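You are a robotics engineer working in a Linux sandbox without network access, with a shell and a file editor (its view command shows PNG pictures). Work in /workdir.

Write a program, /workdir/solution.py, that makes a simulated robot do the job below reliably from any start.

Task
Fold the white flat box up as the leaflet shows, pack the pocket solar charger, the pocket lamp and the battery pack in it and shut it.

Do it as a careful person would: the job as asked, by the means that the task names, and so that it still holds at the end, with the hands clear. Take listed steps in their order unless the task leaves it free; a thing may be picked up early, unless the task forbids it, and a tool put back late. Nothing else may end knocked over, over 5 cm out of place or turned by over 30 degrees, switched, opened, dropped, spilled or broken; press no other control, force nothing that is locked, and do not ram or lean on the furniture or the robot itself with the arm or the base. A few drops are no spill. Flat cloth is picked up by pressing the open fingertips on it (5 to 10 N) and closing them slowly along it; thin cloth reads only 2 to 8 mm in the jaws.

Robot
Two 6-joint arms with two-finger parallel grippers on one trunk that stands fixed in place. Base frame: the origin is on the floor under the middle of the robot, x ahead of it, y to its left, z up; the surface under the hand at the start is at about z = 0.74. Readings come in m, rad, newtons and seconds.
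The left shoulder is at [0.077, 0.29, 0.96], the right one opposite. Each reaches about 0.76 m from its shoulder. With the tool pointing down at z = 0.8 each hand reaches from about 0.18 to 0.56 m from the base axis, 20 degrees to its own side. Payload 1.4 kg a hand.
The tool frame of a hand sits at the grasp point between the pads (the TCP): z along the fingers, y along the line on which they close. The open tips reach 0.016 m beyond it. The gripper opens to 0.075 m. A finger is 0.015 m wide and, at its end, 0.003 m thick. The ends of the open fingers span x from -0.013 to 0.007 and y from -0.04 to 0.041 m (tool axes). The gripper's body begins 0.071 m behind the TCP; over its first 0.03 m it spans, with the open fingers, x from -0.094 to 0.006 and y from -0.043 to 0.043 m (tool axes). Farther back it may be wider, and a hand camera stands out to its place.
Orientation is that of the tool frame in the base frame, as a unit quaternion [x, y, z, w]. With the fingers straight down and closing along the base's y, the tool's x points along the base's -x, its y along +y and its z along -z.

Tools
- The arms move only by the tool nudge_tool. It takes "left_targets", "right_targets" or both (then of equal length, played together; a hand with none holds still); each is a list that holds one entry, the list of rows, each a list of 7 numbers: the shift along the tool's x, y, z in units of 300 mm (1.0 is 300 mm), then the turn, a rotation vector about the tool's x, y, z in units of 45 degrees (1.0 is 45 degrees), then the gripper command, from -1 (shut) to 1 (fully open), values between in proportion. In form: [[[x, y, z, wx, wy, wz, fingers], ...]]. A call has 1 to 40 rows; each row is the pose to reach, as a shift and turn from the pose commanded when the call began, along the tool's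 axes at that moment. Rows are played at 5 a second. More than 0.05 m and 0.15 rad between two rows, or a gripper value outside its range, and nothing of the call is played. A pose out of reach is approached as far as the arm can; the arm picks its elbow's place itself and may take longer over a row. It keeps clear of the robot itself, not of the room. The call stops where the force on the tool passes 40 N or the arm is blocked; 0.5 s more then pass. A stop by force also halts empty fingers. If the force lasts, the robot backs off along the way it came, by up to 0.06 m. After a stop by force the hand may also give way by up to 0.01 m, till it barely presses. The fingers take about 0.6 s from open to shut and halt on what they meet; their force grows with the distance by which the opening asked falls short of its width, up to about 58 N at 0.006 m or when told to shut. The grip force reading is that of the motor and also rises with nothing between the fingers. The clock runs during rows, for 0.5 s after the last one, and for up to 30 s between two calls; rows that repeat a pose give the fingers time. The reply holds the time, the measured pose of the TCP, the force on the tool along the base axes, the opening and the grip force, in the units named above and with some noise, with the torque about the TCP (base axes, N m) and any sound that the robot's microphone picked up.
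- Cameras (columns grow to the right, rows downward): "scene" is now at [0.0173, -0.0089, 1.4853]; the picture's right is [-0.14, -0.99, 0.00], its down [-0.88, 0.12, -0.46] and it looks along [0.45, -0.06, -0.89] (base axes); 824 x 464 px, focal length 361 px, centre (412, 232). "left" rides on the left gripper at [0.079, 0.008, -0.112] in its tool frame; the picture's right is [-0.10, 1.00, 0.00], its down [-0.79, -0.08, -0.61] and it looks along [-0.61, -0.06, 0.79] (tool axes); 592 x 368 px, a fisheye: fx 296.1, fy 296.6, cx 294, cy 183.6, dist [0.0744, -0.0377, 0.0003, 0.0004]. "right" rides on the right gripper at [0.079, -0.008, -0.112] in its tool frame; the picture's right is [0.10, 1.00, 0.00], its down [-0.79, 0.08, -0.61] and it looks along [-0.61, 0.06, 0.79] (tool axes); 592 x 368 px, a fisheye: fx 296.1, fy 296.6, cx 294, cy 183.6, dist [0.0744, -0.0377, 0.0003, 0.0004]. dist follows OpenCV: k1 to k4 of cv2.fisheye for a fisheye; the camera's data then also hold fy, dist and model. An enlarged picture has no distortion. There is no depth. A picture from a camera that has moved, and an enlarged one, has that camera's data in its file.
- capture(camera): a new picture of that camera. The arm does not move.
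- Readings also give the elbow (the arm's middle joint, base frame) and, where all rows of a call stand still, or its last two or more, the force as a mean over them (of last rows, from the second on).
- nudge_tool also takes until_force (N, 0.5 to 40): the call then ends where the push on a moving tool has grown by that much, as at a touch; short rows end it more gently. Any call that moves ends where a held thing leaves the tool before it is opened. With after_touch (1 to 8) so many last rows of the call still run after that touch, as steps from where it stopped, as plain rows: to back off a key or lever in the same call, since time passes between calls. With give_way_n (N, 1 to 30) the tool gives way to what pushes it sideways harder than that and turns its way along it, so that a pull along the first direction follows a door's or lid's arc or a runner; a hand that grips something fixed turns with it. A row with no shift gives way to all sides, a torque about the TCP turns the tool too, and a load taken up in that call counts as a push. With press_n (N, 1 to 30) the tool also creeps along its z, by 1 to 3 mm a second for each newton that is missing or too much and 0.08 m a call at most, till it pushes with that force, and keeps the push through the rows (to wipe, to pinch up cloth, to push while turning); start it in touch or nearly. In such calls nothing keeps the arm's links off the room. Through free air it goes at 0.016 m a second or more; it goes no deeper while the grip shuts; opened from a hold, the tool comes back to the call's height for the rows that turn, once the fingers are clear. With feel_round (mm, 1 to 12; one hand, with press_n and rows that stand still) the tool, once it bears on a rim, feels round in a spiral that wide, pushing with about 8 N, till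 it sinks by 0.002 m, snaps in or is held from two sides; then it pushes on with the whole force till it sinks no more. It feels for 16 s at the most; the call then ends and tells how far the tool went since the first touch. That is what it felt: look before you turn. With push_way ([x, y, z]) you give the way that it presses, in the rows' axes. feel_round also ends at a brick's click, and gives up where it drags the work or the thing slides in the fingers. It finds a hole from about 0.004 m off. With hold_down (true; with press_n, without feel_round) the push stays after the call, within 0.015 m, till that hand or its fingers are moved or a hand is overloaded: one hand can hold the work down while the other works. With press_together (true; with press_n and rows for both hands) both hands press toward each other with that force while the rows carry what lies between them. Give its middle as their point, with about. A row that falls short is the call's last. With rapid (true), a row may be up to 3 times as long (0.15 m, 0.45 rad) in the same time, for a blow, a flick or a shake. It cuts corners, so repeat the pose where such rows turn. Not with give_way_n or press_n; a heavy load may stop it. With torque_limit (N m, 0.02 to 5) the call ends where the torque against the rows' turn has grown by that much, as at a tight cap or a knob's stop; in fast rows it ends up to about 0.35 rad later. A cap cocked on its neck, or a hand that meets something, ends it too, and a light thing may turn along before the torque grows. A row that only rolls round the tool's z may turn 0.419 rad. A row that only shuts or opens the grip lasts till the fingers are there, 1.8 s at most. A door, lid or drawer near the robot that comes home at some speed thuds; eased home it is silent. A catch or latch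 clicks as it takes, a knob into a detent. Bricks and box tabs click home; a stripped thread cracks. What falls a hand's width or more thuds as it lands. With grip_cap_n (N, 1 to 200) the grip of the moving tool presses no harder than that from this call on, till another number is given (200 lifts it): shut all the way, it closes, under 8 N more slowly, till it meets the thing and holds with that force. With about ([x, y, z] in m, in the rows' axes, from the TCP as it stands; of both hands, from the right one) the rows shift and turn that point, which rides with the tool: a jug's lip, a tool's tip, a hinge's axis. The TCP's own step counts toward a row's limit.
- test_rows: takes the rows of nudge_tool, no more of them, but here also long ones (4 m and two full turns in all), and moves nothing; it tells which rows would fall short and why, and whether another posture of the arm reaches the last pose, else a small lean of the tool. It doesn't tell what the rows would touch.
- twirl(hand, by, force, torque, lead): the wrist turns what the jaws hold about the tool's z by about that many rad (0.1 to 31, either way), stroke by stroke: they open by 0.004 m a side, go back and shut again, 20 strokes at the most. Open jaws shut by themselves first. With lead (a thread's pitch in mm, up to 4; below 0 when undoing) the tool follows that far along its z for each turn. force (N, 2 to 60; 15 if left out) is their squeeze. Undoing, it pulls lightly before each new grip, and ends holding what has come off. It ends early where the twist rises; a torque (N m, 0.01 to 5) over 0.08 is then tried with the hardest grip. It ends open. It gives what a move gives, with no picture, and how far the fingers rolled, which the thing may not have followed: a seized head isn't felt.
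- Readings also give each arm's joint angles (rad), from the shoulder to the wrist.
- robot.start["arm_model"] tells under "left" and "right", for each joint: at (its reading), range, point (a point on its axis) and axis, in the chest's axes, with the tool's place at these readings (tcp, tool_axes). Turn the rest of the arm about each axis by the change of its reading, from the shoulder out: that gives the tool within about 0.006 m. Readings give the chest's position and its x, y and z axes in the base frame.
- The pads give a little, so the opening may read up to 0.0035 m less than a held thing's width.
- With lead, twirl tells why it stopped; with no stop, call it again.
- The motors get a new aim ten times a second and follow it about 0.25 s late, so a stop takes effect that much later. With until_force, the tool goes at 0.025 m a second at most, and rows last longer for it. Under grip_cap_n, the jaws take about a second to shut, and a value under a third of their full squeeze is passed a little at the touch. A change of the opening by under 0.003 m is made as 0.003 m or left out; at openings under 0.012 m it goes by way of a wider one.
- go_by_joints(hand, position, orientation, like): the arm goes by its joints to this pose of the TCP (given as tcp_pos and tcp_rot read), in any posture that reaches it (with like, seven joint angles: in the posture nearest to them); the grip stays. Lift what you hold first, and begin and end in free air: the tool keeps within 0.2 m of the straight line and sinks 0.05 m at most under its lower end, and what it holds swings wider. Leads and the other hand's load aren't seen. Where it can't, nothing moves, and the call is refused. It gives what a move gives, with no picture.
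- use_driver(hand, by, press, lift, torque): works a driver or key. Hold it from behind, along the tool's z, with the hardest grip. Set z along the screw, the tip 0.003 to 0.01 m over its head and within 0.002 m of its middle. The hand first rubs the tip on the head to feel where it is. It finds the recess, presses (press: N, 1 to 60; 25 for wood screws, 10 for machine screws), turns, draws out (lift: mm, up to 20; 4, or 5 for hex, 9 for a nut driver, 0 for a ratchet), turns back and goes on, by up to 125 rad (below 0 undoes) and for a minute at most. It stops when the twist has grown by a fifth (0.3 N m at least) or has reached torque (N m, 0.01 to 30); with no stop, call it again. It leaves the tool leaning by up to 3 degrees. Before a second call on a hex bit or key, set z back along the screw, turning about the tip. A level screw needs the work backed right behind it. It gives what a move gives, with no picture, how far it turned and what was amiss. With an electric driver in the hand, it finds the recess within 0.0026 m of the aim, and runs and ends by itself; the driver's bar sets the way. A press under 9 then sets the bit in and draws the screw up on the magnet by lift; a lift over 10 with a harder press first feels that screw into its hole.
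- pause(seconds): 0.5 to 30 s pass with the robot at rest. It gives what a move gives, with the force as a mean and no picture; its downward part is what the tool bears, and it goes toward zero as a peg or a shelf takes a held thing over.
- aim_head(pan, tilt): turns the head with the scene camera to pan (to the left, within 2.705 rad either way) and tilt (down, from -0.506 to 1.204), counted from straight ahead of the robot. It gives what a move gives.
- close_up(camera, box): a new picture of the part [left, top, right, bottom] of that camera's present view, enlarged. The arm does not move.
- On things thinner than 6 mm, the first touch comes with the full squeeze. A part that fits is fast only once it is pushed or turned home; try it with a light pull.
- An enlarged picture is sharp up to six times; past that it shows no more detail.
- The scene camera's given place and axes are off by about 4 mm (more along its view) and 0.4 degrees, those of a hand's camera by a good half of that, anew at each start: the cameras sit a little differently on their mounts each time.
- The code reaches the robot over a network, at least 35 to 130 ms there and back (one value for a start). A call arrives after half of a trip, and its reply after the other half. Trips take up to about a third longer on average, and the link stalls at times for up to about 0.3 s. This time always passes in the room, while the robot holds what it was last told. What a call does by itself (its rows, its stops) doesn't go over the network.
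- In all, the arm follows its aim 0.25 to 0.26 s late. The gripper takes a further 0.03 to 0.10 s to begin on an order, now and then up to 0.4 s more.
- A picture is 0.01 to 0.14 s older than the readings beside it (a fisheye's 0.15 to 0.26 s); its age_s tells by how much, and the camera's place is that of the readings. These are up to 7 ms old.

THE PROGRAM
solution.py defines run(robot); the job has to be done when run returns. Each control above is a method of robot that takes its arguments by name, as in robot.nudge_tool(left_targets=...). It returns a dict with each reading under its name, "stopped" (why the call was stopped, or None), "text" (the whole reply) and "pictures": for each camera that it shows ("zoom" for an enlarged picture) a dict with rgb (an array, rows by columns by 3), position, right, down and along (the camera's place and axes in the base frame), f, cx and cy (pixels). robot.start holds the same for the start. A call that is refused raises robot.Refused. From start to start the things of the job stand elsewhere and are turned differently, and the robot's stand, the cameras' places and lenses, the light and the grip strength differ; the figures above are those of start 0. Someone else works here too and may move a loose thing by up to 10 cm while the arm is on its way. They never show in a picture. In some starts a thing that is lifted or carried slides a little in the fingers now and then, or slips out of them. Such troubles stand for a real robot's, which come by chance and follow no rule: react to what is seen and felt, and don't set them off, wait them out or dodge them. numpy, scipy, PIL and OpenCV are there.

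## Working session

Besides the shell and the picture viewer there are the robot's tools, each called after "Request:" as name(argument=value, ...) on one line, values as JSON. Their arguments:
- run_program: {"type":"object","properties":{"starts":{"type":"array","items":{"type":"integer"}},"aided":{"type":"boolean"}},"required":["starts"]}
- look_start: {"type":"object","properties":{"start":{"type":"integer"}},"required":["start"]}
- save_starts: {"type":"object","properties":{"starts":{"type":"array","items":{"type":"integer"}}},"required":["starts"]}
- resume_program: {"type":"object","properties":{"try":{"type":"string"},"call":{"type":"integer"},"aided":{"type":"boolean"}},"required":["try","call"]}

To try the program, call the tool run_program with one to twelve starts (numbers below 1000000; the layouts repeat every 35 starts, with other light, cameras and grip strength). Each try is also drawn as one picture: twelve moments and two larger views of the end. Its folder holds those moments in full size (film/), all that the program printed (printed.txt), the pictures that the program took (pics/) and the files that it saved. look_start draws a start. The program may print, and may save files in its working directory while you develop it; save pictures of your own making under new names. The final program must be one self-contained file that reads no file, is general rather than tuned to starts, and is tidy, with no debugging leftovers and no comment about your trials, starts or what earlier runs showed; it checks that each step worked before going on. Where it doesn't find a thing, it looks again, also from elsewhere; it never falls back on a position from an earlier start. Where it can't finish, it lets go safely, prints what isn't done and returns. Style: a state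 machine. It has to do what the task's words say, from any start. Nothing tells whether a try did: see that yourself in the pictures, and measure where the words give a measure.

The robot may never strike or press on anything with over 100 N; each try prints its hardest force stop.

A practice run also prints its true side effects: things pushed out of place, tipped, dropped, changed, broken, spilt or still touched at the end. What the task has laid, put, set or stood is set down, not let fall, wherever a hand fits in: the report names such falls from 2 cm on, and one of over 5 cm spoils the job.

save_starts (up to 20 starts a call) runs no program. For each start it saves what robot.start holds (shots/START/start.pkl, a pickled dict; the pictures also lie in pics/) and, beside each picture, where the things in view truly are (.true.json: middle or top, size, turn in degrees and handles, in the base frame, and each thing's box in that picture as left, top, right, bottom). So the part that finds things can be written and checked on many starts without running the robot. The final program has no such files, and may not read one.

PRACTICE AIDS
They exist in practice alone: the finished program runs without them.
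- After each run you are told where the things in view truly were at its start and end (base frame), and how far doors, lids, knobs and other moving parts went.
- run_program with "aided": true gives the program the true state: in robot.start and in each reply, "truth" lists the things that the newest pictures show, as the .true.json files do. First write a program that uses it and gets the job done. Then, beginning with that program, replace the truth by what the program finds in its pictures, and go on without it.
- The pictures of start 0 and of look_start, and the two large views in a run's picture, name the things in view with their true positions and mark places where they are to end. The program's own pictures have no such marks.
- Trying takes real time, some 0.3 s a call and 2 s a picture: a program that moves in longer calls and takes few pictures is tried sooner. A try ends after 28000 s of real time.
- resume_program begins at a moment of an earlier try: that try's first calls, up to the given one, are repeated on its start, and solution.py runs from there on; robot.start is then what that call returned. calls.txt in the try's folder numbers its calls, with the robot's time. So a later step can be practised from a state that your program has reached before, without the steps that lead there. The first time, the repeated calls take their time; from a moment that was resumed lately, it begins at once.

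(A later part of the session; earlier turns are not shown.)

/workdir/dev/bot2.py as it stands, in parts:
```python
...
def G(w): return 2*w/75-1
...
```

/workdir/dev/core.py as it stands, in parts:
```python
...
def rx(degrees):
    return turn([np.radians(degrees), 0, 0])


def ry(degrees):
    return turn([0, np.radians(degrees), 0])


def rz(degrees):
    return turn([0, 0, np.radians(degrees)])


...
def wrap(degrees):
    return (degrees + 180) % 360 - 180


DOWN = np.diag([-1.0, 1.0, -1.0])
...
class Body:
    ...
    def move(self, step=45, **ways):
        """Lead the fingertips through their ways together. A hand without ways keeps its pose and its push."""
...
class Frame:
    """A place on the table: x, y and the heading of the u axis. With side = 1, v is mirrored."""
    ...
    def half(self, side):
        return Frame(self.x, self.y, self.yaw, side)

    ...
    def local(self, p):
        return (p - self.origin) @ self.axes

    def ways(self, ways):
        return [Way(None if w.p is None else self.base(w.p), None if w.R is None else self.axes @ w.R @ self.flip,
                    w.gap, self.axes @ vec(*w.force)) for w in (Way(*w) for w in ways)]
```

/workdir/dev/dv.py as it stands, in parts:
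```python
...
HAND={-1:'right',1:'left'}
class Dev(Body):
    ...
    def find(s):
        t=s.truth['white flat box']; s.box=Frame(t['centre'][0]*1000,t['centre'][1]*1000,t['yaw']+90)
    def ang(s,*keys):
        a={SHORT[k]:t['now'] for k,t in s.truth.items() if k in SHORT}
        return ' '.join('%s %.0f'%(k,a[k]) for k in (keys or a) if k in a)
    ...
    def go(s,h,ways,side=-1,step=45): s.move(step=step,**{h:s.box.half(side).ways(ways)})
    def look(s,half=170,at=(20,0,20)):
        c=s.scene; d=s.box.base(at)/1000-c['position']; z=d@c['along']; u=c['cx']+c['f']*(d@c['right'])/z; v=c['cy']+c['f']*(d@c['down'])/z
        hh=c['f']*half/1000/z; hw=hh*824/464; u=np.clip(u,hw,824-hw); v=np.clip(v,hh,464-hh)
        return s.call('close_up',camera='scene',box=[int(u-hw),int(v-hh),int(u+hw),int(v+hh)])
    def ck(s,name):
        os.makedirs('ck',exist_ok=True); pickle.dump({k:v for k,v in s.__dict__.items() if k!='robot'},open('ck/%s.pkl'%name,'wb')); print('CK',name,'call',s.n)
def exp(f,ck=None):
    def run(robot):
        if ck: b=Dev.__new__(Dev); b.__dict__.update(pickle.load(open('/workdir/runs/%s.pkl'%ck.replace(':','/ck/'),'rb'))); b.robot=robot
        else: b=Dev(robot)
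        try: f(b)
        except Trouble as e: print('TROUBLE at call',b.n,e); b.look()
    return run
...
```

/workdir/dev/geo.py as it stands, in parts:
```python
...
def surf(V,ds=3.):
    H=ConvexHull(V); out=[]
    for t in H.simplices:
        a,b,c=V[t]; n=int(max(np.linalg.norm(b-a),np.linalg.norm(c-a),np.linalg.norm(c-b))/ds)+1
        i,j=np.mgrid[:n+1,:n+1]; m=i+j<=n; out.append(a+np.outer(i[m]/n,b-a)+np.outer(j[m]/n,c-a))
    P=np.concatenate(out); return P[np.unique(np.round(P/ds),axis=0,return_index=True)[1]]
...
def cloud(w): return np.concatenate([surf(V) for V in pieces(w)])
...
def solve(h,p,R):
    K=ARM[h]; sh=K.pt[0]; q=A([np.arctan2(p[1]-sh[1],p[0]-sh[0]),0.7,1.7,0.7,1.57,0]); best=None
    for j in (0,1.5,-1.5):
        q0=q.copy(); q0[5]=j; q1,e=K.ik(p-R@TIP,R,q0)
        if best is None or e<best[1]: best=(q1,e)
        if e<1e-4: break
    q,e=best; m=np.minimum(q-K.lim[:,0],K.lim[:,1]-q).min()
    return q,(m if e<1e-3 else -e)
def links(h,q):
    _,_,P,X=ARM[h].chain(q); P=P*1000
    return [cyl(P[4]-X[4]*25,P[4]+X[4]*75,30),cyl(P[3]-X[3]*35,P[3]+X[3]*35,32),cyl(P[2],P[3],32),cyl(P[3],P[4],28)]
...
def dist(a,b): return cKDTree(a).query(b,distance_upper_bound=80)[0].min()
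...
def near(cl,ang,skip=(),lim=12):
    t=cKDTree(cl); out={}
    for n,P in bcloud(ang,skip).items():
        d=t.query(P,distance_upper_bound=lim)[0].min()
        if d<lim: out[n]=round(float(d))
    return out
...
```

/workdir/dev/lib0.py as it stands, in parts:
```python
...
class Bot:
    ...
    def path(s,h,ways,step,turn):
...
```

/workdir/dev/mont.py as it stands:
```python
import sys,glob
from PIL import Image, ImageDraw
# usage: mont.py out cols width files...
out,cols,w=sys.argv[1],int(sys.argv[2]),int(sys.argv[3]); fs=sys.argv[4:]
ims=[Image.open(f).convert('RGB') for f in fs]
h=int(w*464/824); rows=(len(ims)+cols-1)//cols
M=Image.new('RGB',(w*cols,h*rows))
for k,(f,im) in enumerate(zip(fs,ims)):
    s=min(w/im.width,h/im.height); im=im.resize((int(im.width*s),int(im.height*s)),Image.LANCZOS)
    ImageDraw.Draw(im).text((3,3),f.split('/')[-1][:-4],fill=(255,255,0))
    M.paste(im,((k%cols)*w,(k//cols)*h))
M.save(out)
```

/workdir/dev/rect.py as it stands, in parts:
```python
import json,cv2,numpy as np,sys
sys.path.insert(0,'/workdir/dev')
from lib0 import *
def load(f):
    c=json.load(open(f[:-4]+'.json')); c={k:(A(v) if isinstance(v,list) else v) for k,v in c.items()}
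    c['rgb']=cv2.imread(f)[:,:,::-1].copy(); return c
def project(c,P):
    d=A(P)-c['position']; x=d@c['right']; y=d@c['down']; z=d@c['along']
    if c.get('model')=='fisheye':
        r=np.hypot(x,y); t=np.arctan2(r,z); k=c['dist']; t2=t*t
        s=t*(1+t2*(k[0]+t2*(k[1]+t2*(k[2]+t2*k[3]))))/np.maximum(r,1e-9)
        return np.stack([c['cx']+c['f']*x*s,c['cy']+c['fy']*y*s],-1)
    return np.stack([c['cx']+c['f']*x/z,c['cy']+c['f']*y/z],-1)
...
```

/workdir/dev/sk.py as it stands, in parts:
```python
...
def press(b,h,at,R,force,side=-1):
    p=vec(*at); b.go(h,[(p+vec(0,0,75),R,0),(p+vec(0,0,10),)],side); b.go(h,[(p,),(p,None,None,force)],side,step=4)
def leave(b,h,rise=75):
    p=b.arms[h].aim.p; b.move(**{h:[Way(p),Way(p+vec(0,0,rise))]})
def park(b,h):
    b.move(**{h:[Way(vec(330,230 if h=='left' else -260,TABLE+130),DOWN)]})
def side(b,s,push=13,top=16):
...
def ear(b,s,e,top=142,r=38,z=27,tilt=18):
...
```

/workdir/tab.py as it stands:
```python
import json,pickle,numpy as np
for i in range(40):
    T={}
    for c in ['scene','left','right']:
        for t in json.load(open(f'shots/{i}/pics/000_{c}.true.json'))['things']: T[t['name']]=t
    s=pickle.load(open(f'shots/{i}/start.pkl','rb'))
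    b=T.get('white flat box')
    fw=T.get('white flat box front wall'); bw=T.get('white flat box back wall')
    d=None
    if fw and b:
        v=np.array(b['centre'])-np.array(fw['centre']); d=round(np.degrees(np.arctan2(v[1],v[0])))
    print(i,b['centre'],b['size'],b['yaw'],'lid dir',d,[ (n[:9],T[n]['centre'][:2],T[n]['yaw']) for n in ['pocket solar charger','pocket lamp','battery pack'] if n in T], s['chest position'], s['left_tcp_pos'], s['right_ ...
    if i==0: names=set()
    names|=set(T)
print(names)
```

```bash
cd /workdir; ls runs/025_start63/pics runs/025_start63/film; python3 dev/mont.py pics/a.png 2 700 runs/025_start63/pics/*zoom.png; python3 tab.py | head -60
```

```text
runs/025_start63/film:
00_0s.png
01_12s.png
02_26s.png
03_39s.png
04_51s.png
05_64s.png
06_84s.png
07_97s.png
08_115s.png
09_131s.png
10_148s.png
11_163s.png

runs/025_start63/pics:
000_left.json
000_left.png
000_right.json
000_right.png
000_scene.json
000_scene.png
002_zoom.json
002_zoom.png
043_zoom.json
043_zoom.png
083_zoom.json
083_zoom.png
0 [0.402, -0.12, 0.741] [0.193, 0.113, 0.003] -92.0 lid dir -3 [('pocket so', [0.283, 0.058], -95.0), ('pocket la', [0.39, 0.094], -91.0), ('battery p', [0.571, 0.057], -32.0)] [-0.0, 0.0001, 0.9599] [0.3098, 0.1244, 0.988] [0.3444, -0.192, 0.9506]
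1 [0.478, -0.026, 0.741] [0.193, 0.113, 0.003] -96.0 lid dir -7 [('pocket so', [0.323, 0.115], -90.0), ('pocket la', [0.53, 0.168], -122.0), ('battery p', [0.634, 0.125], -158.0)] [-0.0001, 0.0, 0.96] [0.2898, 0.1671, 1.005] [0.2627, -0.0763, 0.9972]
2 [0.415, -0.119, 0.741] [0.193, 0.113, 0.003] -20.0 lid dir 71 [('pocket so', [0.282, 0.091], 91.0), ('pocket la', [0.451, 0.192], 73.0), ('battery p', [0.582, 0.136], 128.0)] [0.0002, 0.0001, 0.96] [0.3491, 0.1854, 0.9525] [0.3059, -0.1334, 0.9522]
3 [0.417, -0.206, 0.741] [0.193, 0.113, 0.003] -78.0 lid dir 12 [('pocket so', [0.338, 0.082], -82.0), ('pocket la', [0.36, -0.007], -152.0), ('battery p', [0.615, 0.063], -157.0)] [-0.0002, 0.0001, 0.96] [0.3628, 0.4709, 0.9503] [0.3209, -0.2298, 0.951]
4 [0.452, -0.299, 0.741] [0.193, 0.113, 0.003] 149.0 lid dir -121 [('pocket so', [0.345, 0.033], -172.0), ('pocket la', [0.5, -0.009], -72.0), ('battery p', [0.69, -0.032], 150.0)] [0.0001, 0.0, 0.9601] [0.3016, 0.3959, 0.9501] [0.3217, -0.2288, 0.9523]
5 [0.46, -0.094, 0.741] [0.193, 0.113, 0.003] -86.0 lid dir 4 [('pocket so', [0.33, 0.19], 44.0), ('pocket la', [0.472, 0.13], -44.0), ('battery p', [0.594, 0.134], 31.0)] [-0.0001, -0.0003, 0.9601] [0.3351, 0.2082, 0.9503] [0.3206, -0.0883, 0.9505]
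6 [0.385, -0.059, 0.741] [0.193, 0.113, 0.003] 170.0 lid dir -99 [('pocket so', [0.288, 0.149], -147.0), ('pocket la', [0.398, 0.201], 79.0), ('battery p', [0.577, 0.139], -142.0)] [-0.0, -0.0002, 0.9598] [0.3384, 0.2028, 0.9519] [0.2574, -0.0874, 1.0081]
7 [0.478, -0.049, 0.741] [0.193, 0.113, 0.003] -173.0 lid dir -83 [('pocket so', [0.361, 0.15], -160.0), ('pocket la', [0.463, 0.147], -131.0), ('battery p', [0.576, 0.119], 7.0)] [-0.0, 0.0001, 0.9602] [0.3065, 0.1323, 0.9517] [0.3139, -0.1119, 0.9521]
8 [0.376, -0.032, 0.741] [0.193, 0.113, 0.003] -157.0 lid dir -66 [('pocket so', [0.495, 0.145], 69.0), ('pocket la', [0.345, 0.189], 14.0), ('battery p', [0.622, 0.161], -71.0)] [-0.0001, 0.0, 0.9599] [0.3649, 0.2135, 0.9517] [0.258, -0.0913, 1.0132]
9 [0.536, -0.249, 0.741] [0.193, 0.113, 0.003] 138.0 lid dir -132 [('pocket so', [0.377, -0.073], 75.0), ('pocket la', [0.569, 0.028], 121.0), ('battery p', [0.676, 0.02], 105.0)] [0.0, 0.0001, 0.9599] [0.364, 0.4695, 0.9516] [0.3628, -0.2346, 0.9514]
10 [0.401, -0.139, 0.741] [0.193, 0.113, 0.003] 122.0 lid dir -149 [('pocket so', [0.273, 0.037], -132.0), ('pocket la', [0.422, 0.103], 75.0), ('battery p', [0.606, 0.047], -133.0)] [0.0002, -0.0, 0.9601] [0.3162, 0.1053, 0.9763] [0.2972, -0.1527, 1.0143]
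11 [0.45, -0.14, 0.741] [0.193, 0.113, 0.003] -107.0 lid dir -17 [('pocket so', [0.302, 0.071], 0.0), ('pocket la', [0.407, 0.087], -65.0), ('battery p', [0.617, 0.023], -21.0)] [0.0, -0.0001, 0.9599] [0.3565, 0.1697, 0.9516] [0.2923, -0.1622, 1.0245]
12 [0.457, -0.005, 0.741] [0.193, 0.113, 0.003] 171.0 lid dir -99 [('pocket so', [0.279, 0.152], 134.0), ('pocket la', [0.417, 0.199], -160.0), ('battery p', [0.616, 0.133], 63.0)] [0.0, -0.0001, 0.96] [0.3321, 0.2146, 0.9512] [0.2688, -0.0487, 0.9527]
13 [0.486, -0.004, 0.741] [0.193, 0.113, 0.003] 99.0 lid dir -171 [('pocket so', [0.274, 0.141], -154.0), ('pocket la', [0.38, 0.198], 78.0), ('battery p', [0.519, 0.233], -55.0)] [-0.0, -0.0, 0.96] [0.2231, 0.5015, 1.005] [0.2723, -0.0273, 0.9512]
14 [0.433, -0.074, 0.741] [0.193, 0.113, 0.003] 169.0 lid dir -101 [('pocket so', [0.441, 0.149], 108.0), ('pocket la', [0.321, 0.172], 86.0), ('battery p', [0.638, 0.182], -38.0)] [0.0001, 0.0001, 0.9599] [0.3246, 0.2198, 0.9512] [0.2673, -0.0553, 0.9792]
15 [0.345, -0.11, 0.741] [0.193, 0.113, 0.003] -82.0 lid dir 8 [('pocket so', [0.302, 0.13], -12.0), ('pocket la', [0.395, 0.128], -162.0), ('battery p', [0.541, 0.074], -117.0)] [-0.0001, -0.0, 0.96] [0.3518, 0.1784, 0.9509] [0.3176, -0.1005, 0.9505]
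16 [0.44, -0.086, 0.741] [0.193, 0.113, 0.003] 151.0 lid dir -119 [('pocket so', [0.249, 0.091], -83.0), ('pocket la', [0.355, 0.171], -170.0), ('battery p', [0.469, 0.128], -107.0)] [0.0, -0.0001, 0.96] [0.3046, 0.1386, 0.9862] [0.2593, -0.0852, 1.0034]
17 [0.476, -0.129, 0.741] [0.193, 0.113, 0.003] -80.0 lid dir 9 [('pocket so', [0.294, 0.102], 91.0), ('pocket la', [0.392, 0.116], -95.0), ('battery p', [0.489, 0.117], -159.0)] [-0.0001, -0.0001, 0.9601] [0.34, 0.2017, 0.9507] [0.3104, -0.1208, 0.9506]
18 [0.495, -0.134, 0.741] [0.193, 0.113, 0.003] -98.0 lid dir -8 [('pocket so', [0.273, 0.127], 144.0), ('pocket la', [0.341, 0.042], 85.0), ('battery p', [0.542, 0.073], 59.0)] [-0.0001, -0.0001, 0.96] [0.2546, 0.0966, 1.0171] [0.2839, -0.176, 1.0007]
19 [0.328, -0.109, 0.741] [0.193, 0.113, 0.003] -80.0 lid dir 9 [('pocket so', [0.268, 0.148], -6.0), ('pocket la', [0.346, 0.199], -90.0), ('battery p', [0.451, 0.167], -110.0)] [0.0, 0.0001, 0.9599] [0.3491, 0.1843, 0.9509] [0.3207, -0.0907, 0.9504]
20 [0.363, -0.137, 0.741] [0.193, 0.113, 0.003] -78.0 lid dir 12 [('pocket so', [0.254, 0.185], -105.0), ('pocket la', [0.325, 0.086], -114.0), ('battery p', [0.48, 0.14], 65.0)] [-0.0, -0.0002, 0.9601] [0.3517, 0.1795, 0.9519] [0.258, -0.09, 1.012]
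21 [0.497, -0.145, 0.741] [0.193, 0.113, 0.003] -110.0 lid dir -20 [('pocket so', [0.247, 0.071], -17.0), ('pocket la', [0.399, 0.063], 104.0), ('battery p', [0.492, 0.086], 54.0)] [-0.0001, 0.0002, 0.96] [0.3142, 0.1151, 0.9509] [0.3603, -0.1616, 0.9503]
22 [0.235, -0.312, 0.741] [0.193, 0.113, 0.003] -135.0 lid dir -45 [('pocket so', [0.291, -0.014], -126.0), ('pocket la', [0.368, -0.118], 148.0), ('battery p', [0.444, -0.228], 156.0)] [0.0, -0.0001, 0.9602] [0.2687, -0.0277, 0.9573] [0.2361, -0.365, 0.988]
23 [0.397, -0.078, 0.741] [0.193, 0.113, 0.003] -98.0 lid dir -8 [('pocket so', [0.32, 0.171], 85.0), ('pocket la', [0.661, 0.019], 32.0), ('battery p', [0.431, 0.154], -40.0)] [0.0001, 0.0001, 0.9601] [0.3563, 0.1702, 0.9511] [0.3167, -0.1068, 0.9901]
24 [0.406, -0.22, 0.741] [0.193, 0.113, 0.003] -61.0 lid dir 29 [('pocket so', [0.33, 0.025], 148.0), ('pocket la', [0.441, 0.027], 23.0), ('battery p', [0.584, 0.058], 152.0)] [0.0001, 0.0002, 0.96] [0.3674, 0.4628, 0.9518] [0.2777, -0.1851, 1.0078]
25 [0.461, -0.025, 0.741] [0.193, 0.113, 0.003] -77.0 lid dir 13 [('pocket so', [0.323, 0.177], -72.0), ('pocket la', [0.46, 0.186], 22.0), ('battery p', [0.573, 0.176], 82.0)] [-0.0001, -0.0, 0.9599] [0.2321, 0.4941, 1.0144] [0.2686, -0.0549, 0.9812]
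26 [0.38, -0.092, 0.741] [0.193, 0.113, 0.003] -71.0 lid dir 19 [('pocket so', [0.353, 0.136], -73.0), ('pocket la', [0.343, 0.226], 103.0), ('battery p', [0.487, 0.159], -62.0)] [-0.0, 0.0001, 0.96] [0.3615, 0.1557, 0.9514] [0.2654, -0.0657, 0.9992]
27 [0.454, -0.091, 0.741] [0.193, 0.113, 0.003] -95.0 lid dir -5 [('pocket so', [0.341, 0.11], -2.0), ('pocket la', [0.433, 0.169], -133.0), ('battery p', [0.623, 0.158], -116.0)] [-0.0001, -0.0003, 0.9602] [0.3422, 0.1994, 0.9519] [0.3153, -0.1096, 0.9881]
28 [0.378, -0.088, 0.741] [0.193, 0.113, 0.003] -90.0 lid dir 0 [('pocket so', [0.356, 0.105], 56.0), ('pocket la', [0.453, 0.107], -126.0), ('battery p', [0.548, 0.113], -26.0)] [-0.0001, -0.0001, 0.9602] [0.3438, 0.1956, 0.9732] [0.3117, -0.1178, 0.9522]
29 [0.327, -0.193, 0.741] [0.193, 0.113, 0.003] -60.0 lid dir 31 [('pocket so', [0.265, 0.1], -3.0), ('pocket la', [0.365, 0.084], 12.0), ('battery p', [0.449, 0.046], -144.0)] [0.0002, 0.0, 0.9601] [0.3216, 0.0939, 0.9506] [0.3388, -0.2019, 0.9506]
30 [0.478, -0.007, 0.741] [0.193, 0.113, 0.003] -99.0 lid dir -9 [('pocket so', [0.261, 0.216], -33.0), ('pocket la', [0.37, 0.226], 22.0), ('battery p', [0.621, 0.169], 28.0)] [0.0001, 0.0001, 0.9599] [0.2986, 0.2596, 1.0115] [0.325, -0.0766, 0.9503]
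31 [0.516, -0.081, 0.741] [0.193, 0.113, 0.003] 162.0 lid dir -108 [('pocket so', [0.372, 0.1], -75.0), ('pocket la', [0.474, 0.181], 87.0), ('battery p', [0.528, 0.109], 53.0)] [0.0001, -0.0, 0.96] [0.2987, 0.1492, 1.017] [0.3179, -0.098, 0.9517]
32 [0.397, -0.235, 0.741] [0.193, 0.113, 0.003] 171.0 lid dir -99 [('pocket so', [0.321, 0.009], 29.0), ('pocket la', [0.411, -0.02], 153.0), ('battery p', [0.548, 0.043], -35.0)] [0.0002, 0.0001, 0.96] [0.268, 0.0563, 0.953] [0.3212, -0.2765, 0.9935]
33 [0.532, -0.215, 0.741] [0.193, 0.113, 0.003] 82.0 lid dir 171 [('pocket so', [0.495, 0.049], 42.0), ('pocket la', [0.618, 0.01], 9.0), ('battery p', [0.724, 0.093], -173.0)] [-0.0001, 0.0, 0.9599] [0.3573, 0.4856, 0.9508] [0.3804, -0.1952, 0.9511]
34 [0.374, -0.075, 0.741] [0.193, 0.113, 0.003] -60.0 lid dir 30 [('pocket so', [0.293, 0.124], 122.0), ('pocket la', [0.492, 0.178], -12.0), ('battery p', [0.589, 0.162], 105.0)] [0.0001, 0.0001, 0.96] [0.3402, 0.1969, 0.9522] [0.3157, -0.1057, 0.9518]
35 [0.402, -0.12, 0.741] [0.193, 0.113, 0.003] -92.0 lid dir -3 [('pocket so', [0.283, 0.058], -95.0), ('pocket la', [0.39, 0.094], -91.0), ('battery p', [0.571, 0.057], -32.0)] [0.0002, -0.0, 0.9598] [0.3205, 0.0993, 0.9505] [0.3438, -0.1931, 0.9506]
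36 [0.478, -0.026, 0.741] [0.193, 0.113, 0.003] -96.0 lid dir -7 [('pocket so', [0.323, 0.115], -90.0), ('pocket la', [0.53, 0.168], -122.0), ('battery p', [0.634, 0.125], -157.0)] [-0.0001, -0.0001, 0.9601] [0.2966, 0.1539, 1.0156] [0.3262, -0.0728, 0.95]
37 [0.416, -0.119, 0.741] [0.193, 0.113, 0.003] -20.0 lid dir 70 [('pocket so', [0.282, 0.091], 91.0), ('pocket la', [0.451, 0.193], 73.0), ('battery p', [0.582, 0.136], 128.0)] [-0.0001, 0.0, 0.96] [0.3555, 0.1703, 0.9516] [0.2586, -0.085, 1.0086]
38 [0.417, -0.206, 0.741] [0.193, 0.113, 0.003] -78.0 lid dir 12 [('pocket so', [0.338, 0.082], -82.0), ('pocket la', [0.36, -0.007], -152.0), ('battery p', [0.615, 0.063], -157.0)] [-0.0001, 0.0001, 0.9599] [0.3635, 0.4703, 0.9514] [0.36, -0.2364, 0.9505]
39 [0.452, -0.299, 0.741] [0.193, 0.113, 0.003] 149.0 lid dir -121 [('pocket so', [0.345, 0.033], -172.0), ('pocket la', [0.5, -0.009], -72.0), ('battery p', [0.69, -0.032], 150.0)] [-0.0002, -0.0, 0.96] [0.3013, 0.396, 0.9509] [0.3144, -0.2385, 0.952]
{'white flat box inside', 'pocket lamp', 'white flat box back wall', 'white flat box right lid wing', 'pocket solar charger', 'white flat box', 'battery pack', 'white flat box lid', 'white flat box lid flap', 'white flat box right side', 'white flat box left side', 'white flat box left back ear', 'white flat box right front ear', 'white flat box front wall', 'white flat box wall top', 'white flat box left lid wing', 'white flat box right back ear', 'white flat box inner wall', 'white flat box left front ear'}
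```

View /workdir/pics/a.png

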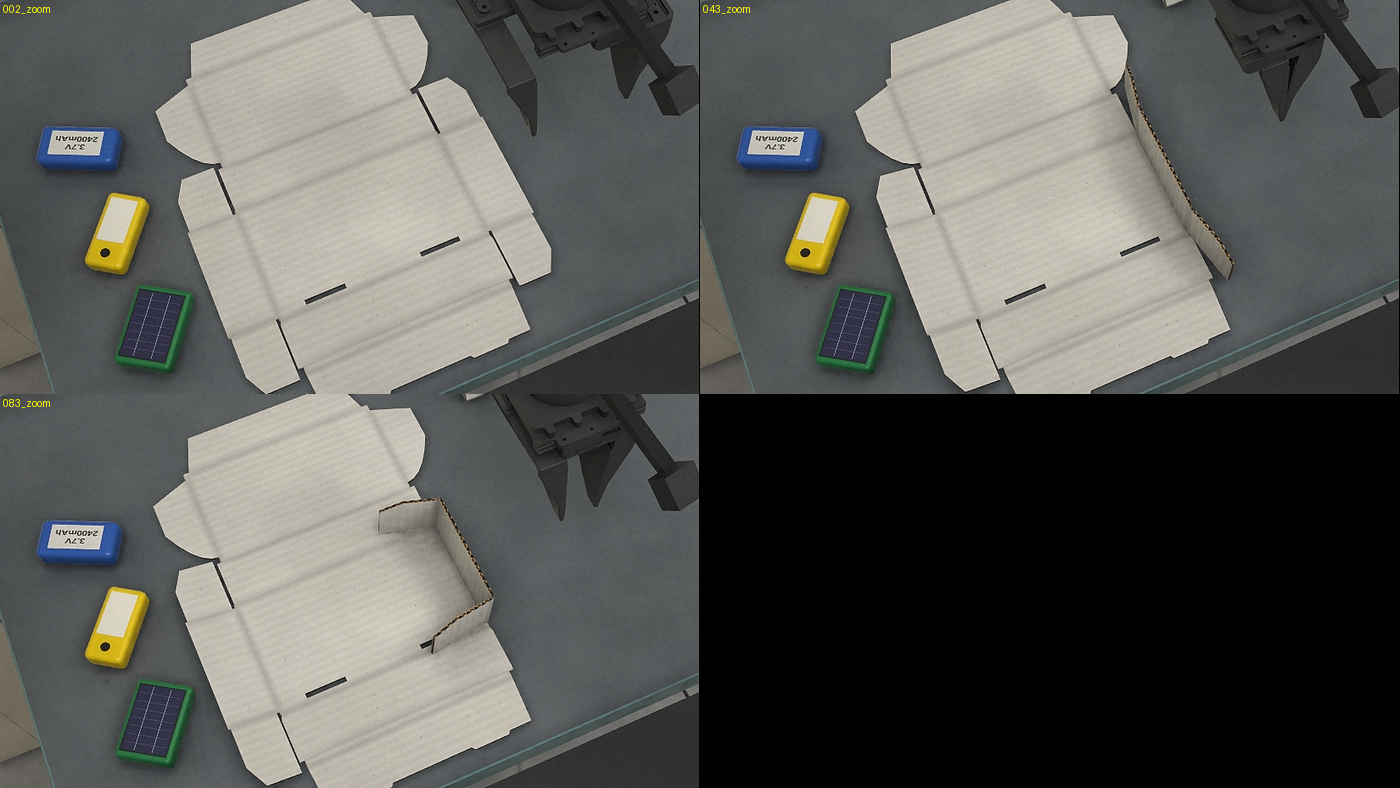

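```bash
cd /workdir; cat > dev/survey.py <<'E'
import sys; sys.path.insert(0,'/workdir/dev')
from rect import *
S=0.0035; xs=np.arange(0.95,0.05,-S); ys=np.arange(0.5,-0.75,-S); X,Y=np.meshgrid(xs,ys,indexing='ij'); P=np.stack([X,Y,0*X+0.74],-1)
ims=[]
for n in range(int(sys.argv[1]),int(sys.argv[2])):
    c=load(f'shots/{n}/pics/000_scene.png'); uv=(project(c,P)-0.5).astype(np.float32)
    im=cv2.remap(c['rgb'],uv[...,0],uv[...,1],cv2.INTER_LINEAR)
    for x in (0.2,0.4,0.6,0.8):
        for y in (0.4,0.2,0,-0.2,-0.4,-0.6): cv2.circle(im,(int((0.5-y)/S),int((0.95-x)/S)),2 if y else 3,(255,0,0),-1)
    cv2.putText(im,str(n),(4,18),0,0.6,(0,255,0),2); ims.append(im)
while len(ims)%4: ims.append(ims[0]*0)
cv2.imwrite(sys.argv[3],np.concatenate([np.concatenate(ims[i:i+4],1) for i in range(0,len(ims),4)])[:,:,::-1])
E
ls shots/0 shots/0/pics; python3 dev/survey.py 0 12 pics/s0.png; python3 dev/survey.py 12 24 pics/s1.png; python3 dev/survey.py 24 35 pics/s2.png
```

```text
shots/0:
pics
start.pkl

shots/0/pics:
000_left.json
000_left.png
000_left.true.json
000_right.json
000_right.png
000_right.true.json
000_scene.json
000_scene.png
000_scene.true.json
```

View /workdir/pics/s0.png

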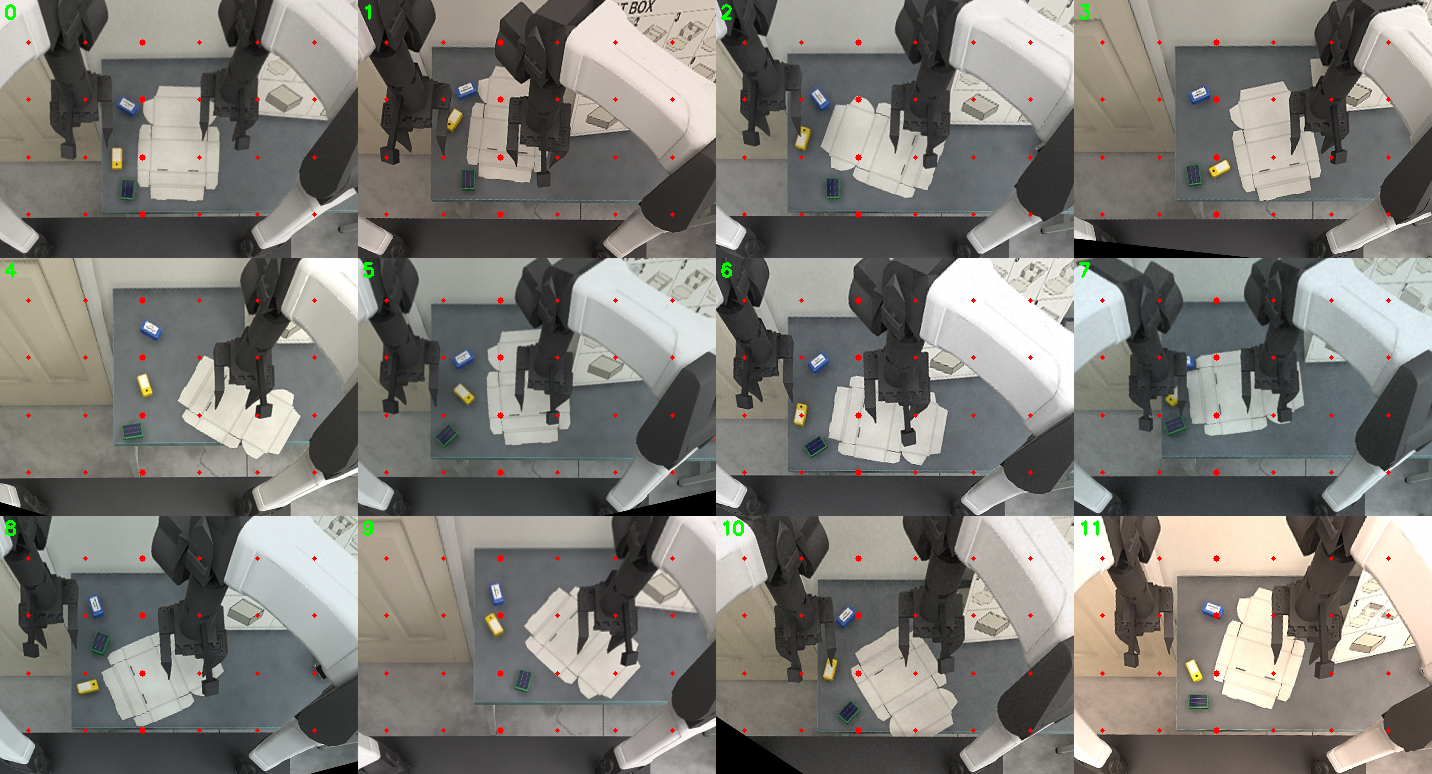

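View /workdir/pics/s1.png

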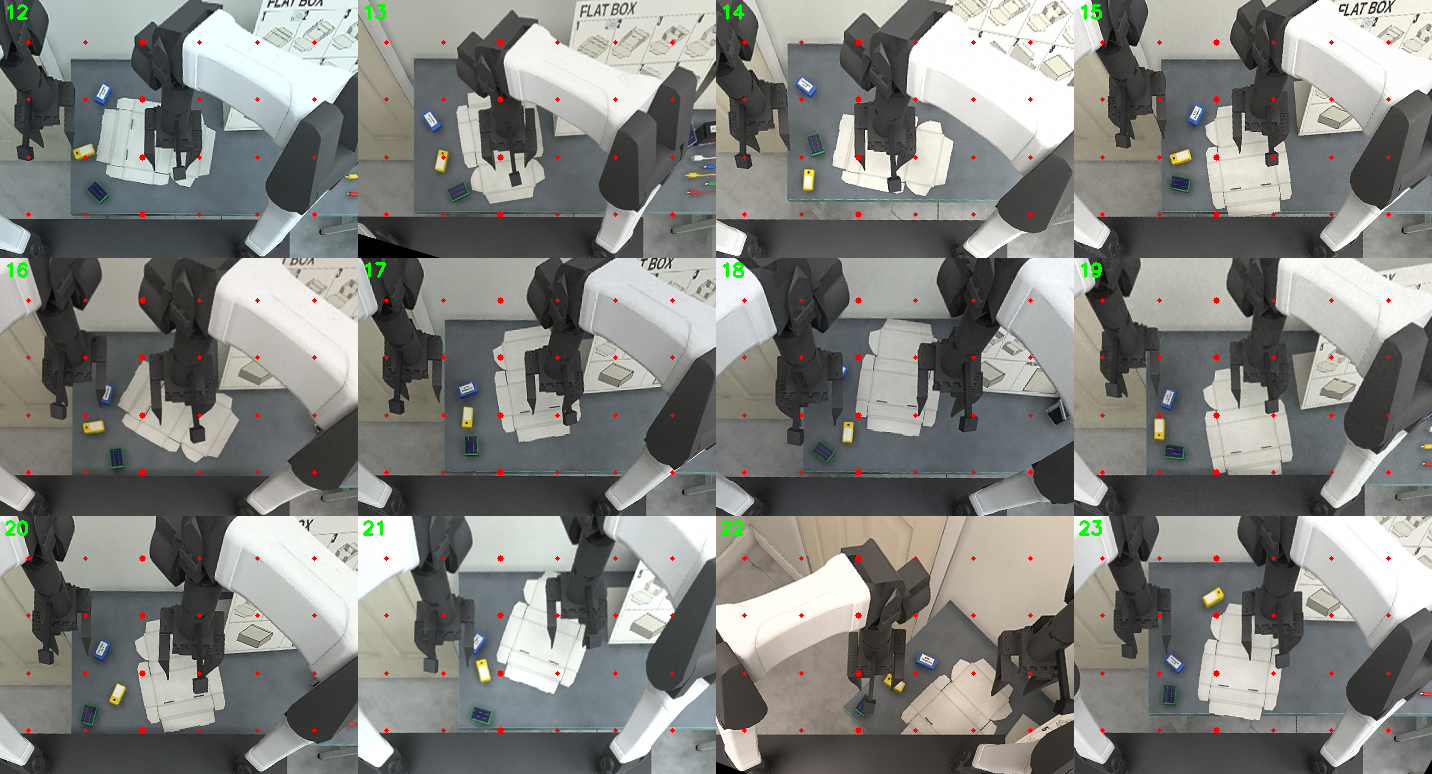

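View /workdir/pics/s2.png

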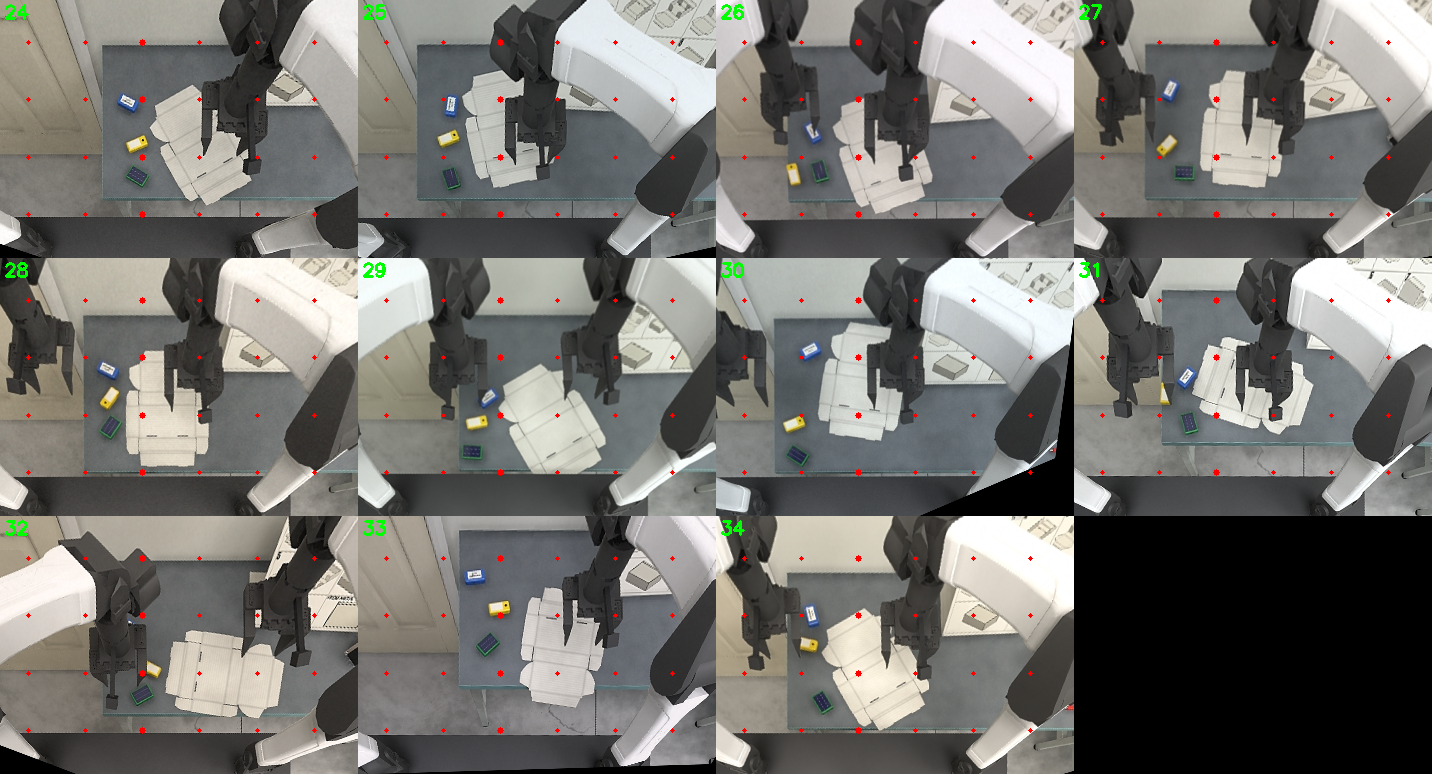

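```bash
cd /workdir; cat >> dev/sk.py <<'E'
def shift(b,h,name,to,width):
    t=b.truth[name]; p=vec(*t['centre'])*1000; yaw=wrap(2*(t['yaw']+90))/2; R=rz(yaw)@DOWN; p[2]=TABLE+4
    q=vec(to[0],to[1],TABLE+5); S=rz(to[2])@DOWN; up=vec(0,0,50)
    b.move(**{h:[Way(p+up*2,R,width+22),Way(p+up/2)]}); b.move(**{h:[Way(p),Way(),Way(gap=width-5),Way(),Way(),Way()]},step=10); print('grip',b.arms[h].width)
    b.move(**{h:[Way(p+up),Way(q+up,S),Way(q+up/4)]}); b.move(**{h:[Way(q),Way(),Way(gap=width+16),Way(),Way()]},step=6); b.move(**{h:[Way(q+2*up)]})
E
cat > dev/e19.py <<'E'
import sys; sys.path.insert(0,'/workdir/dev')
from sk import *
def f(b):
    b.move(left=[Way(vec(330,230,870),DOWN)],right=[Way(vec(330,-260,870),DOWN)]); b.look()
    shift(b,'left','pocket solar charger',(300,165,0),48); park(b,'left'); b.look()
    shift(b,'left','pocket lamp',(400,172,0),34); park(b,'left'); b.look()
    for s in (-1,1):
        o=HAND[-s]; press(b,o,(0,10,3),rx(-25)@DOWN,(0,-4,-20),s); side(b,s); leave(b,o)
        if s<0: park(b,o); b.go('right',[((0,-60,90),rx(25)@DOWN)])
    park(b,'right')
    R=ry(0)@rx(-4)@DOWN
    b.go('left',[((0,99,90),R,40),((0,99,25),),(None,None,0),(),(),()])
    b.go('left',[((10,150,25),)],step=15); b.go('left',[(None,None,40),(),(),((10,150,90),)]); park(b,'left'); b.look(); b.find(); print(b.box.x,b.box.y,b.box.yaw); b.ck('sides')
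    for s in (1,-1):
        o=HAND[-s]; press(b,o,(-15,60,3),rx(-15)@DOWN,(0,0,-12),s); ear(b,s,-1); ear(b,s,1,top=140 if s>0 else 135); leave(b,o); park(b,HAND[s]); park(b,o)
    b.look(); print(b.ang()); b.ck('ears')
run=exp(f)
E
cp dev/e19.py solution.py
```

```text
(no output)
```

Request:
run_program(starts=[63], aided=true)

```text
start 63: the program ran to its end; ended at 186 s after 75 calls; force stops 0; side effects: none; picture: runs/026_start63/film.png
truly, at the start (base frame, m): white flat box middle [0.378, -0.088, 0.741], turned -90.0 degrees; pocket solar charger middle [0.356, 0.105, 0.748], turned 56.0 degrees; white flat box inside top [0.38, -0.088, 0.743], turned -90.0 degrees; pocket lamp middle [0.453, 0.107, 0.749], turned -126.0 degrees; battery pack middle [0.548, 0.113, 0.749], turned -26.0 degrees; white flat box front wall middle [0.299, -0.088, 0.741], turned to -0.0 degrees (shut 90.0, open 0.0); white flat box wall top middle [0.273, -0.088, 0.741], turned to -0.0 degrees (shut 90.0, open 0.0); white flat box inner wall middle [0.248, -0.088, 0.741], turned to -0.0 degrees (shut 90.0, open 0.0); white flat box right front ear middle [0.297, -0.207, 0.741], turned to -0.0 degrees (shut 90.0, open 0.0); white flat box right side middle [0.378, -0.207, 0.741], turned to 0.0 degrees (shut 90.0, open 0.0); white flat box left front ear middle [0.297, 0.031, 0.741], turned to -0.0 degrees (shut 90.0, open 0.0); white flat box back wall middle [0.458, -0.088, 0.741], turned to -0.0 degrees (shut 90.0, open 0.0); white flat box left side middle [0.378, 0.031, 0.741], turned to 0.0 degrees (shut 90.0, open 0.0); white flat box right back ear middle [0.457, -0.207, 0.741], turned to 0.0 degrees (shut 90.0, open 0.0); white flat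 box left back ear middle [0.457, 0.031, 0.741], turned to 0.0 degrees (shut 90.0, open 0.0); white flat box lid middle [0.532, -0.088, 0.741], turned to -0.0 degrees (shut 90.0, open 0.0)
truly, at the end (base frame, m): white flat box middle [0.385, -0.045, 0.741], turned -91.0 degrees; pocket solar charger middle [0.299, 0.162, 0.748], turned 90.0 degrees; white flat box inside top [0.387, -0.045, 0.743], turned -91.0 degrees; pocket lamp middle [0.399, 0.168, 0.749], turned -90.0 degrees; battery pack middle [0.548, 0.12, 0.749], turned -25.0 degrees; white flat box right side middle [0.383, -0.145, 0.764], turned to 82.1 degrees (shut 90.0, open 0.0); white flat box right front ear middle [0.325, -0.116, 0.768], turned to 78.0 degrees (shut 90.0, open 0.0); white flat box right back ear middle [0.444, -0.122, 0.767], turned to 74.8 degrees (shut 90.0, open 0.0); white flat box left side middle [0.387, 0.055, 0.764], turned to 80.9 degrees (shut 90.0, open 0.0); white flat box left front ear middle [0.327, 0.028, 0.768], turned to 77.8 degrees (shut 90.0, open 0.0); white flat box left back ear middle [0.446, 0.029, 0.768], turned to 76.7 degrees (shut 90.0, open 0.0); white flat box front wall middle [0.306, -0.044, 0.742], turned to 0.1 degrees (shut 90.0, open 0.0); white flat box wall top middle [0.28, -0.043, 0.742], turned to 0.0 degrees (shut 90.0, open 0.0); white flat box inner wall middle [0.255, -0.043, 0.742], turned to -0.0 degrees (shut 90.0, open 0.0); white flat box right lid wing middle [0.539, -0.156, 0.742], turned to 0.0 degrees (shut 90.0, open 0.0); white flat box back wall middle [0.465, -0.047, 0.742], turned to 0.0 degrees (shut 90.0, open 0.0)
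truly, parts that move: white flat box front wall turns from 90 (shut) to 0 (open) degrees: -0 at the start, -0 to 0.1 on the way, 0.1 at the end; white flat box wall top turns from 90 (shut) to 0 (open) degrees: -0 at the start, -0 to -0 on the way, 0 at the end; white flat box inner wall turns from 90 (shut) to 0 (open) degrees: -0 at the start, -0 to -0 on the way, -0 at the end; white flat box right front ear turns from 90 (shut) to 0 (open) degrees: -0 at the start, -26.9 to 134.4 on the way, 78 at the end; white flat box right side turns from 90 (shut) to 0 (open) degrees: 0 at the start, 0 to 145.8 on the way, 82.1 at the end; white flat box left front ear turns from 90 (shut) to 0 (open) degrees: -0 at the start, -21.7 to 134 on the way, 77.8 at the end; white flat box back wall turns from 90 (shut) to 0 (open) degrees: -0 at the start, -0 to 0.1 on the way, 0 at the end; white flat box left side turns from 90 (shut) to 0 (open) degrees: 0 at the start, 0 to 143.9 on the way, 80.9 at the end
grip 47.199999999999996
grip 33.2
lift (1 -129 26) F (0 12 -4) rs 37 
off (-1 -156 9) F (1 -1 -1) rs 13 
over (-2 -71 18) F (0 6 -12) rs 143 rfe -17 
off (-1 -131 89) F (-1 -0 0) rs 85 rfe -11 
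lift (0 129 27) F (2 -12 -4) ls 37 
off (-0 155 9) F (1 -0 -1) ls 14 
over (-4 72 17) F (-0 -5 -10) ls 142 lfe -15 
off (-2 131 89) F (-1 0 0) ls 84 lfe -8 
385.0 -46.0 -1.0
CK sides call 46
142 (-22 74 28) F (1 -2 -0) ls 85 lfe 134 
off (-54 63 91) F (-0 0 -0) ls 84 lfe 78 
140 (28 72 28) F (0 -0 -0) ls 86 lbe 132 
off (53 62 88) F (1 -0 0) ls 81 lbe 77 
142 (-25 -74 28) F (-0 -1 0) rs 83 rfe 134 
off (-55 -62 89) F (0 0 1) rs 83 rfe 78 
135 (31 -70 28) F (0 0 1) rs 86 rbe 129 
off (52 -63 89) F (-0 0 -1) rs 82 rbe 75 
fw 0 wt 0 iw -0 rfe 78 rs 82 lfe 78 bw 0 ls 81 rbe 75 lbe 77 lid -0 rw 0 lw 0
CK ears call 75
```

```bash
cd /workdir; cat > dev/chk.py <<'E'
import sys; sys.path.insert(0,'/workdir/dev')
import geo as G
from dv import *
def hand(F,h,w):
    w=F.ways([w])[0]; q,m=G.solve(h,w.p/1000,w.R); L=np.concatenate([G.surf(V,8) for V in G.links(h,q)])
    cl=np.r_[G.cloud(round(w.gap))@w.R.T+w.p,L]; return F.half(-1).local(cl),m,q
def chk(F,ang,tag='',**ways):
    C={h:hand(F,h,w) for h,w in ways.items()}; s=tag
    for h,(cl,m,q) in C.items(): s+=' | %s m%.0f z%.0f %s'%(h[0],np.degrees(m),cl[:,2].min(),G.near(cl,ang))
    if len(C)>1: s+=' | hh %.0f'%G.dist(C['left'][0],C['right'][0])
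    print(s)
if __name__=='__main__':
    F=Frame(385,-46,0); ang=dict(s=82,fe=85,be=76)
    W=lambda lean:ry(-lean)@rx(30)@rz(90)@DOWN
    for H in [((35,10,3),ry(20)@rx(-35)@rz(-70)@DOWN,0),((30,20,3),ry(20)@rx(-35)@rz(-70)@DOWN,0),((20,20,3),ry(15)@rx(-35)@rz(-70)@DOWN,0)]:
        print(H[0])
        chk(F,ang,'lift',left=H,right=((-153,-22,3),W(5),0))
        chk(F,ang,'scoop',left=H,right=((-150,-22,3),W(25),0))
        chk(F,{**ang,'fw':90},'up',left=H,right=((-61,-22,80),W(25),0))
        chk(F,{**ang,'fw':90,'wt':45,'iw':45},'over',left=H,right=((-44,-22,52),W(0),38))
        chk(F,{**ang,'fw':90,'wt':80,'iw':70},'down',left=H,right=((-44,-22,20),W(0),38))
E
python3 dev/chk.py
```

```text
(35, 10, 3)
lift | l m36 z-1 {'floor': 1, 'lbe': 1} | r m24 z-0 {'iw': 2} | hh inf
scoop | l m36 z-1 {'floor': 1, 'lbe': 1} | r m12 z-1 {'iw': 1} | hh inf
up | l m36 z-1 {'floor': 1, 'lbe': 1} | r m29 z76 {'iw': 0} | hh inf
over | l m36 z-1 {'floor': 1, 'lbe': 1} | r m53 z49 {'fw': 6, 'wt': 6, 'iw': 1} | hh 54
down | l m36 z-1 {'floor': 1, 'lbe': 1} | r m51 z17 {'rfe': 4, 'fw': 5, 'wt': 6, 'iw': 5} | hh 38
(30, 20, 3)
lift | l m38 z-1 {'floor': 1, 'lbe': 0} | r m24 z-0 {'iw': 2} | hh inf
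scoop | l m38 z-1 {'floor': 1, 'lbe': 0} | r m12 z-1 {'iw': 1} | hh inf
up | l m38 z-1 {'floor': 1, 'lbe': 0} | r m29 z76 {'iw': 0} | hh inf
over | l m38 z-1 {'floor': 1, 'lbe': 0} | r m53 z49 {'fw': 6, 'wt': 6, 'iw': 1} | hh 53
down | l m38 z-1 {'floor': 1, 'lbe': 0} | r m51 z17 {'rfe': 4, 'fw': 5, 'wt': 6, 'iw': 5} | hh 37
(20, 20, 3)
lift | l m49 z-1 {'floor': 0, 'lbe': 1} | r m24 z-0 {'iw': 2} | hh inf
scoop | l m49 z-1 {'floor': 0, 'lbe': 1} | r m12 z-1 {'iw': 1} | hh inf
up | l m49 z-1 {'floor': 0, 'lbe': 1} | r m29 z76 {'iw': 0} | hh inf
over | l m49 z-1 {'floor': 0, 'lbe': 1} | r m53 z49 {'fw': 6, 'wt': 6, 'iw': 1} | hh 35
down | l m49 z-1 {'floor': 0, 'lbe': 1} | r m51 z17 {'rfe': 4, 'fw': 5, 'wt': 6, 'iw': 5} | hh 21
```

```bash
cd /workdir; cat > dev/c1.py <<'E'
import sys; sys.path.insert(0,'/workdir/dev')
from chk import *
F=Frame(385,-46,0); ang=dict(s=82,fe=85,be=76)
W=lambda lean:ry(-lean)@rx(30)@rz(90)@DOWN
for H in [((25,-5,3),ry(12)@rx(-33)@rz(-80)@DOWN,0),((25,0,3),ry(10)@rx(-30)@rz(-85)@DOWN,0),((30,0,3),ry(10)@rx(-30)@rz(-75)@DOWN,0),((35,0,3),ry(15)@rx(-30)@rz(-75)@DOWN,0)]:
    print(H[0])
    chk(F,{**ang,'fw':90,'wt':80,'iw':70},'down',left=H,right=((-44,-22,20),W(0),38))
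E
python3 dev/c1.py
```

```text
(25, -5, 3)
down | l m50 z-1 {'floor': 1, 'lbe': 11} | r m51 z17 {'rfe': 4, 'fw': 5, 'wt': 6, 'iw': 5} | hh 6
(25, 0, 3)
down | l m50 z-0 {'floor': 1} | r m51 z17 {'rfe': 4, 'fw': 5, 'wt': 6, 'iw': 5} | hh 0
(30, 0, 3)
down | l m48 z-0 {'floor': 1, 'lbe': 11} | r m51 z17 {'rfe': 4, 'fw': 5, 'wt': 6, 'iw': 5} | hh 11
(35, 0, 3)
down | l m37 z-0 {'floor': 1, 'lbe': 11} | r m51 z17 {'rfe': 4, 'fw': 5, 'wt': 6, 'iw': 5} | hh 23
```

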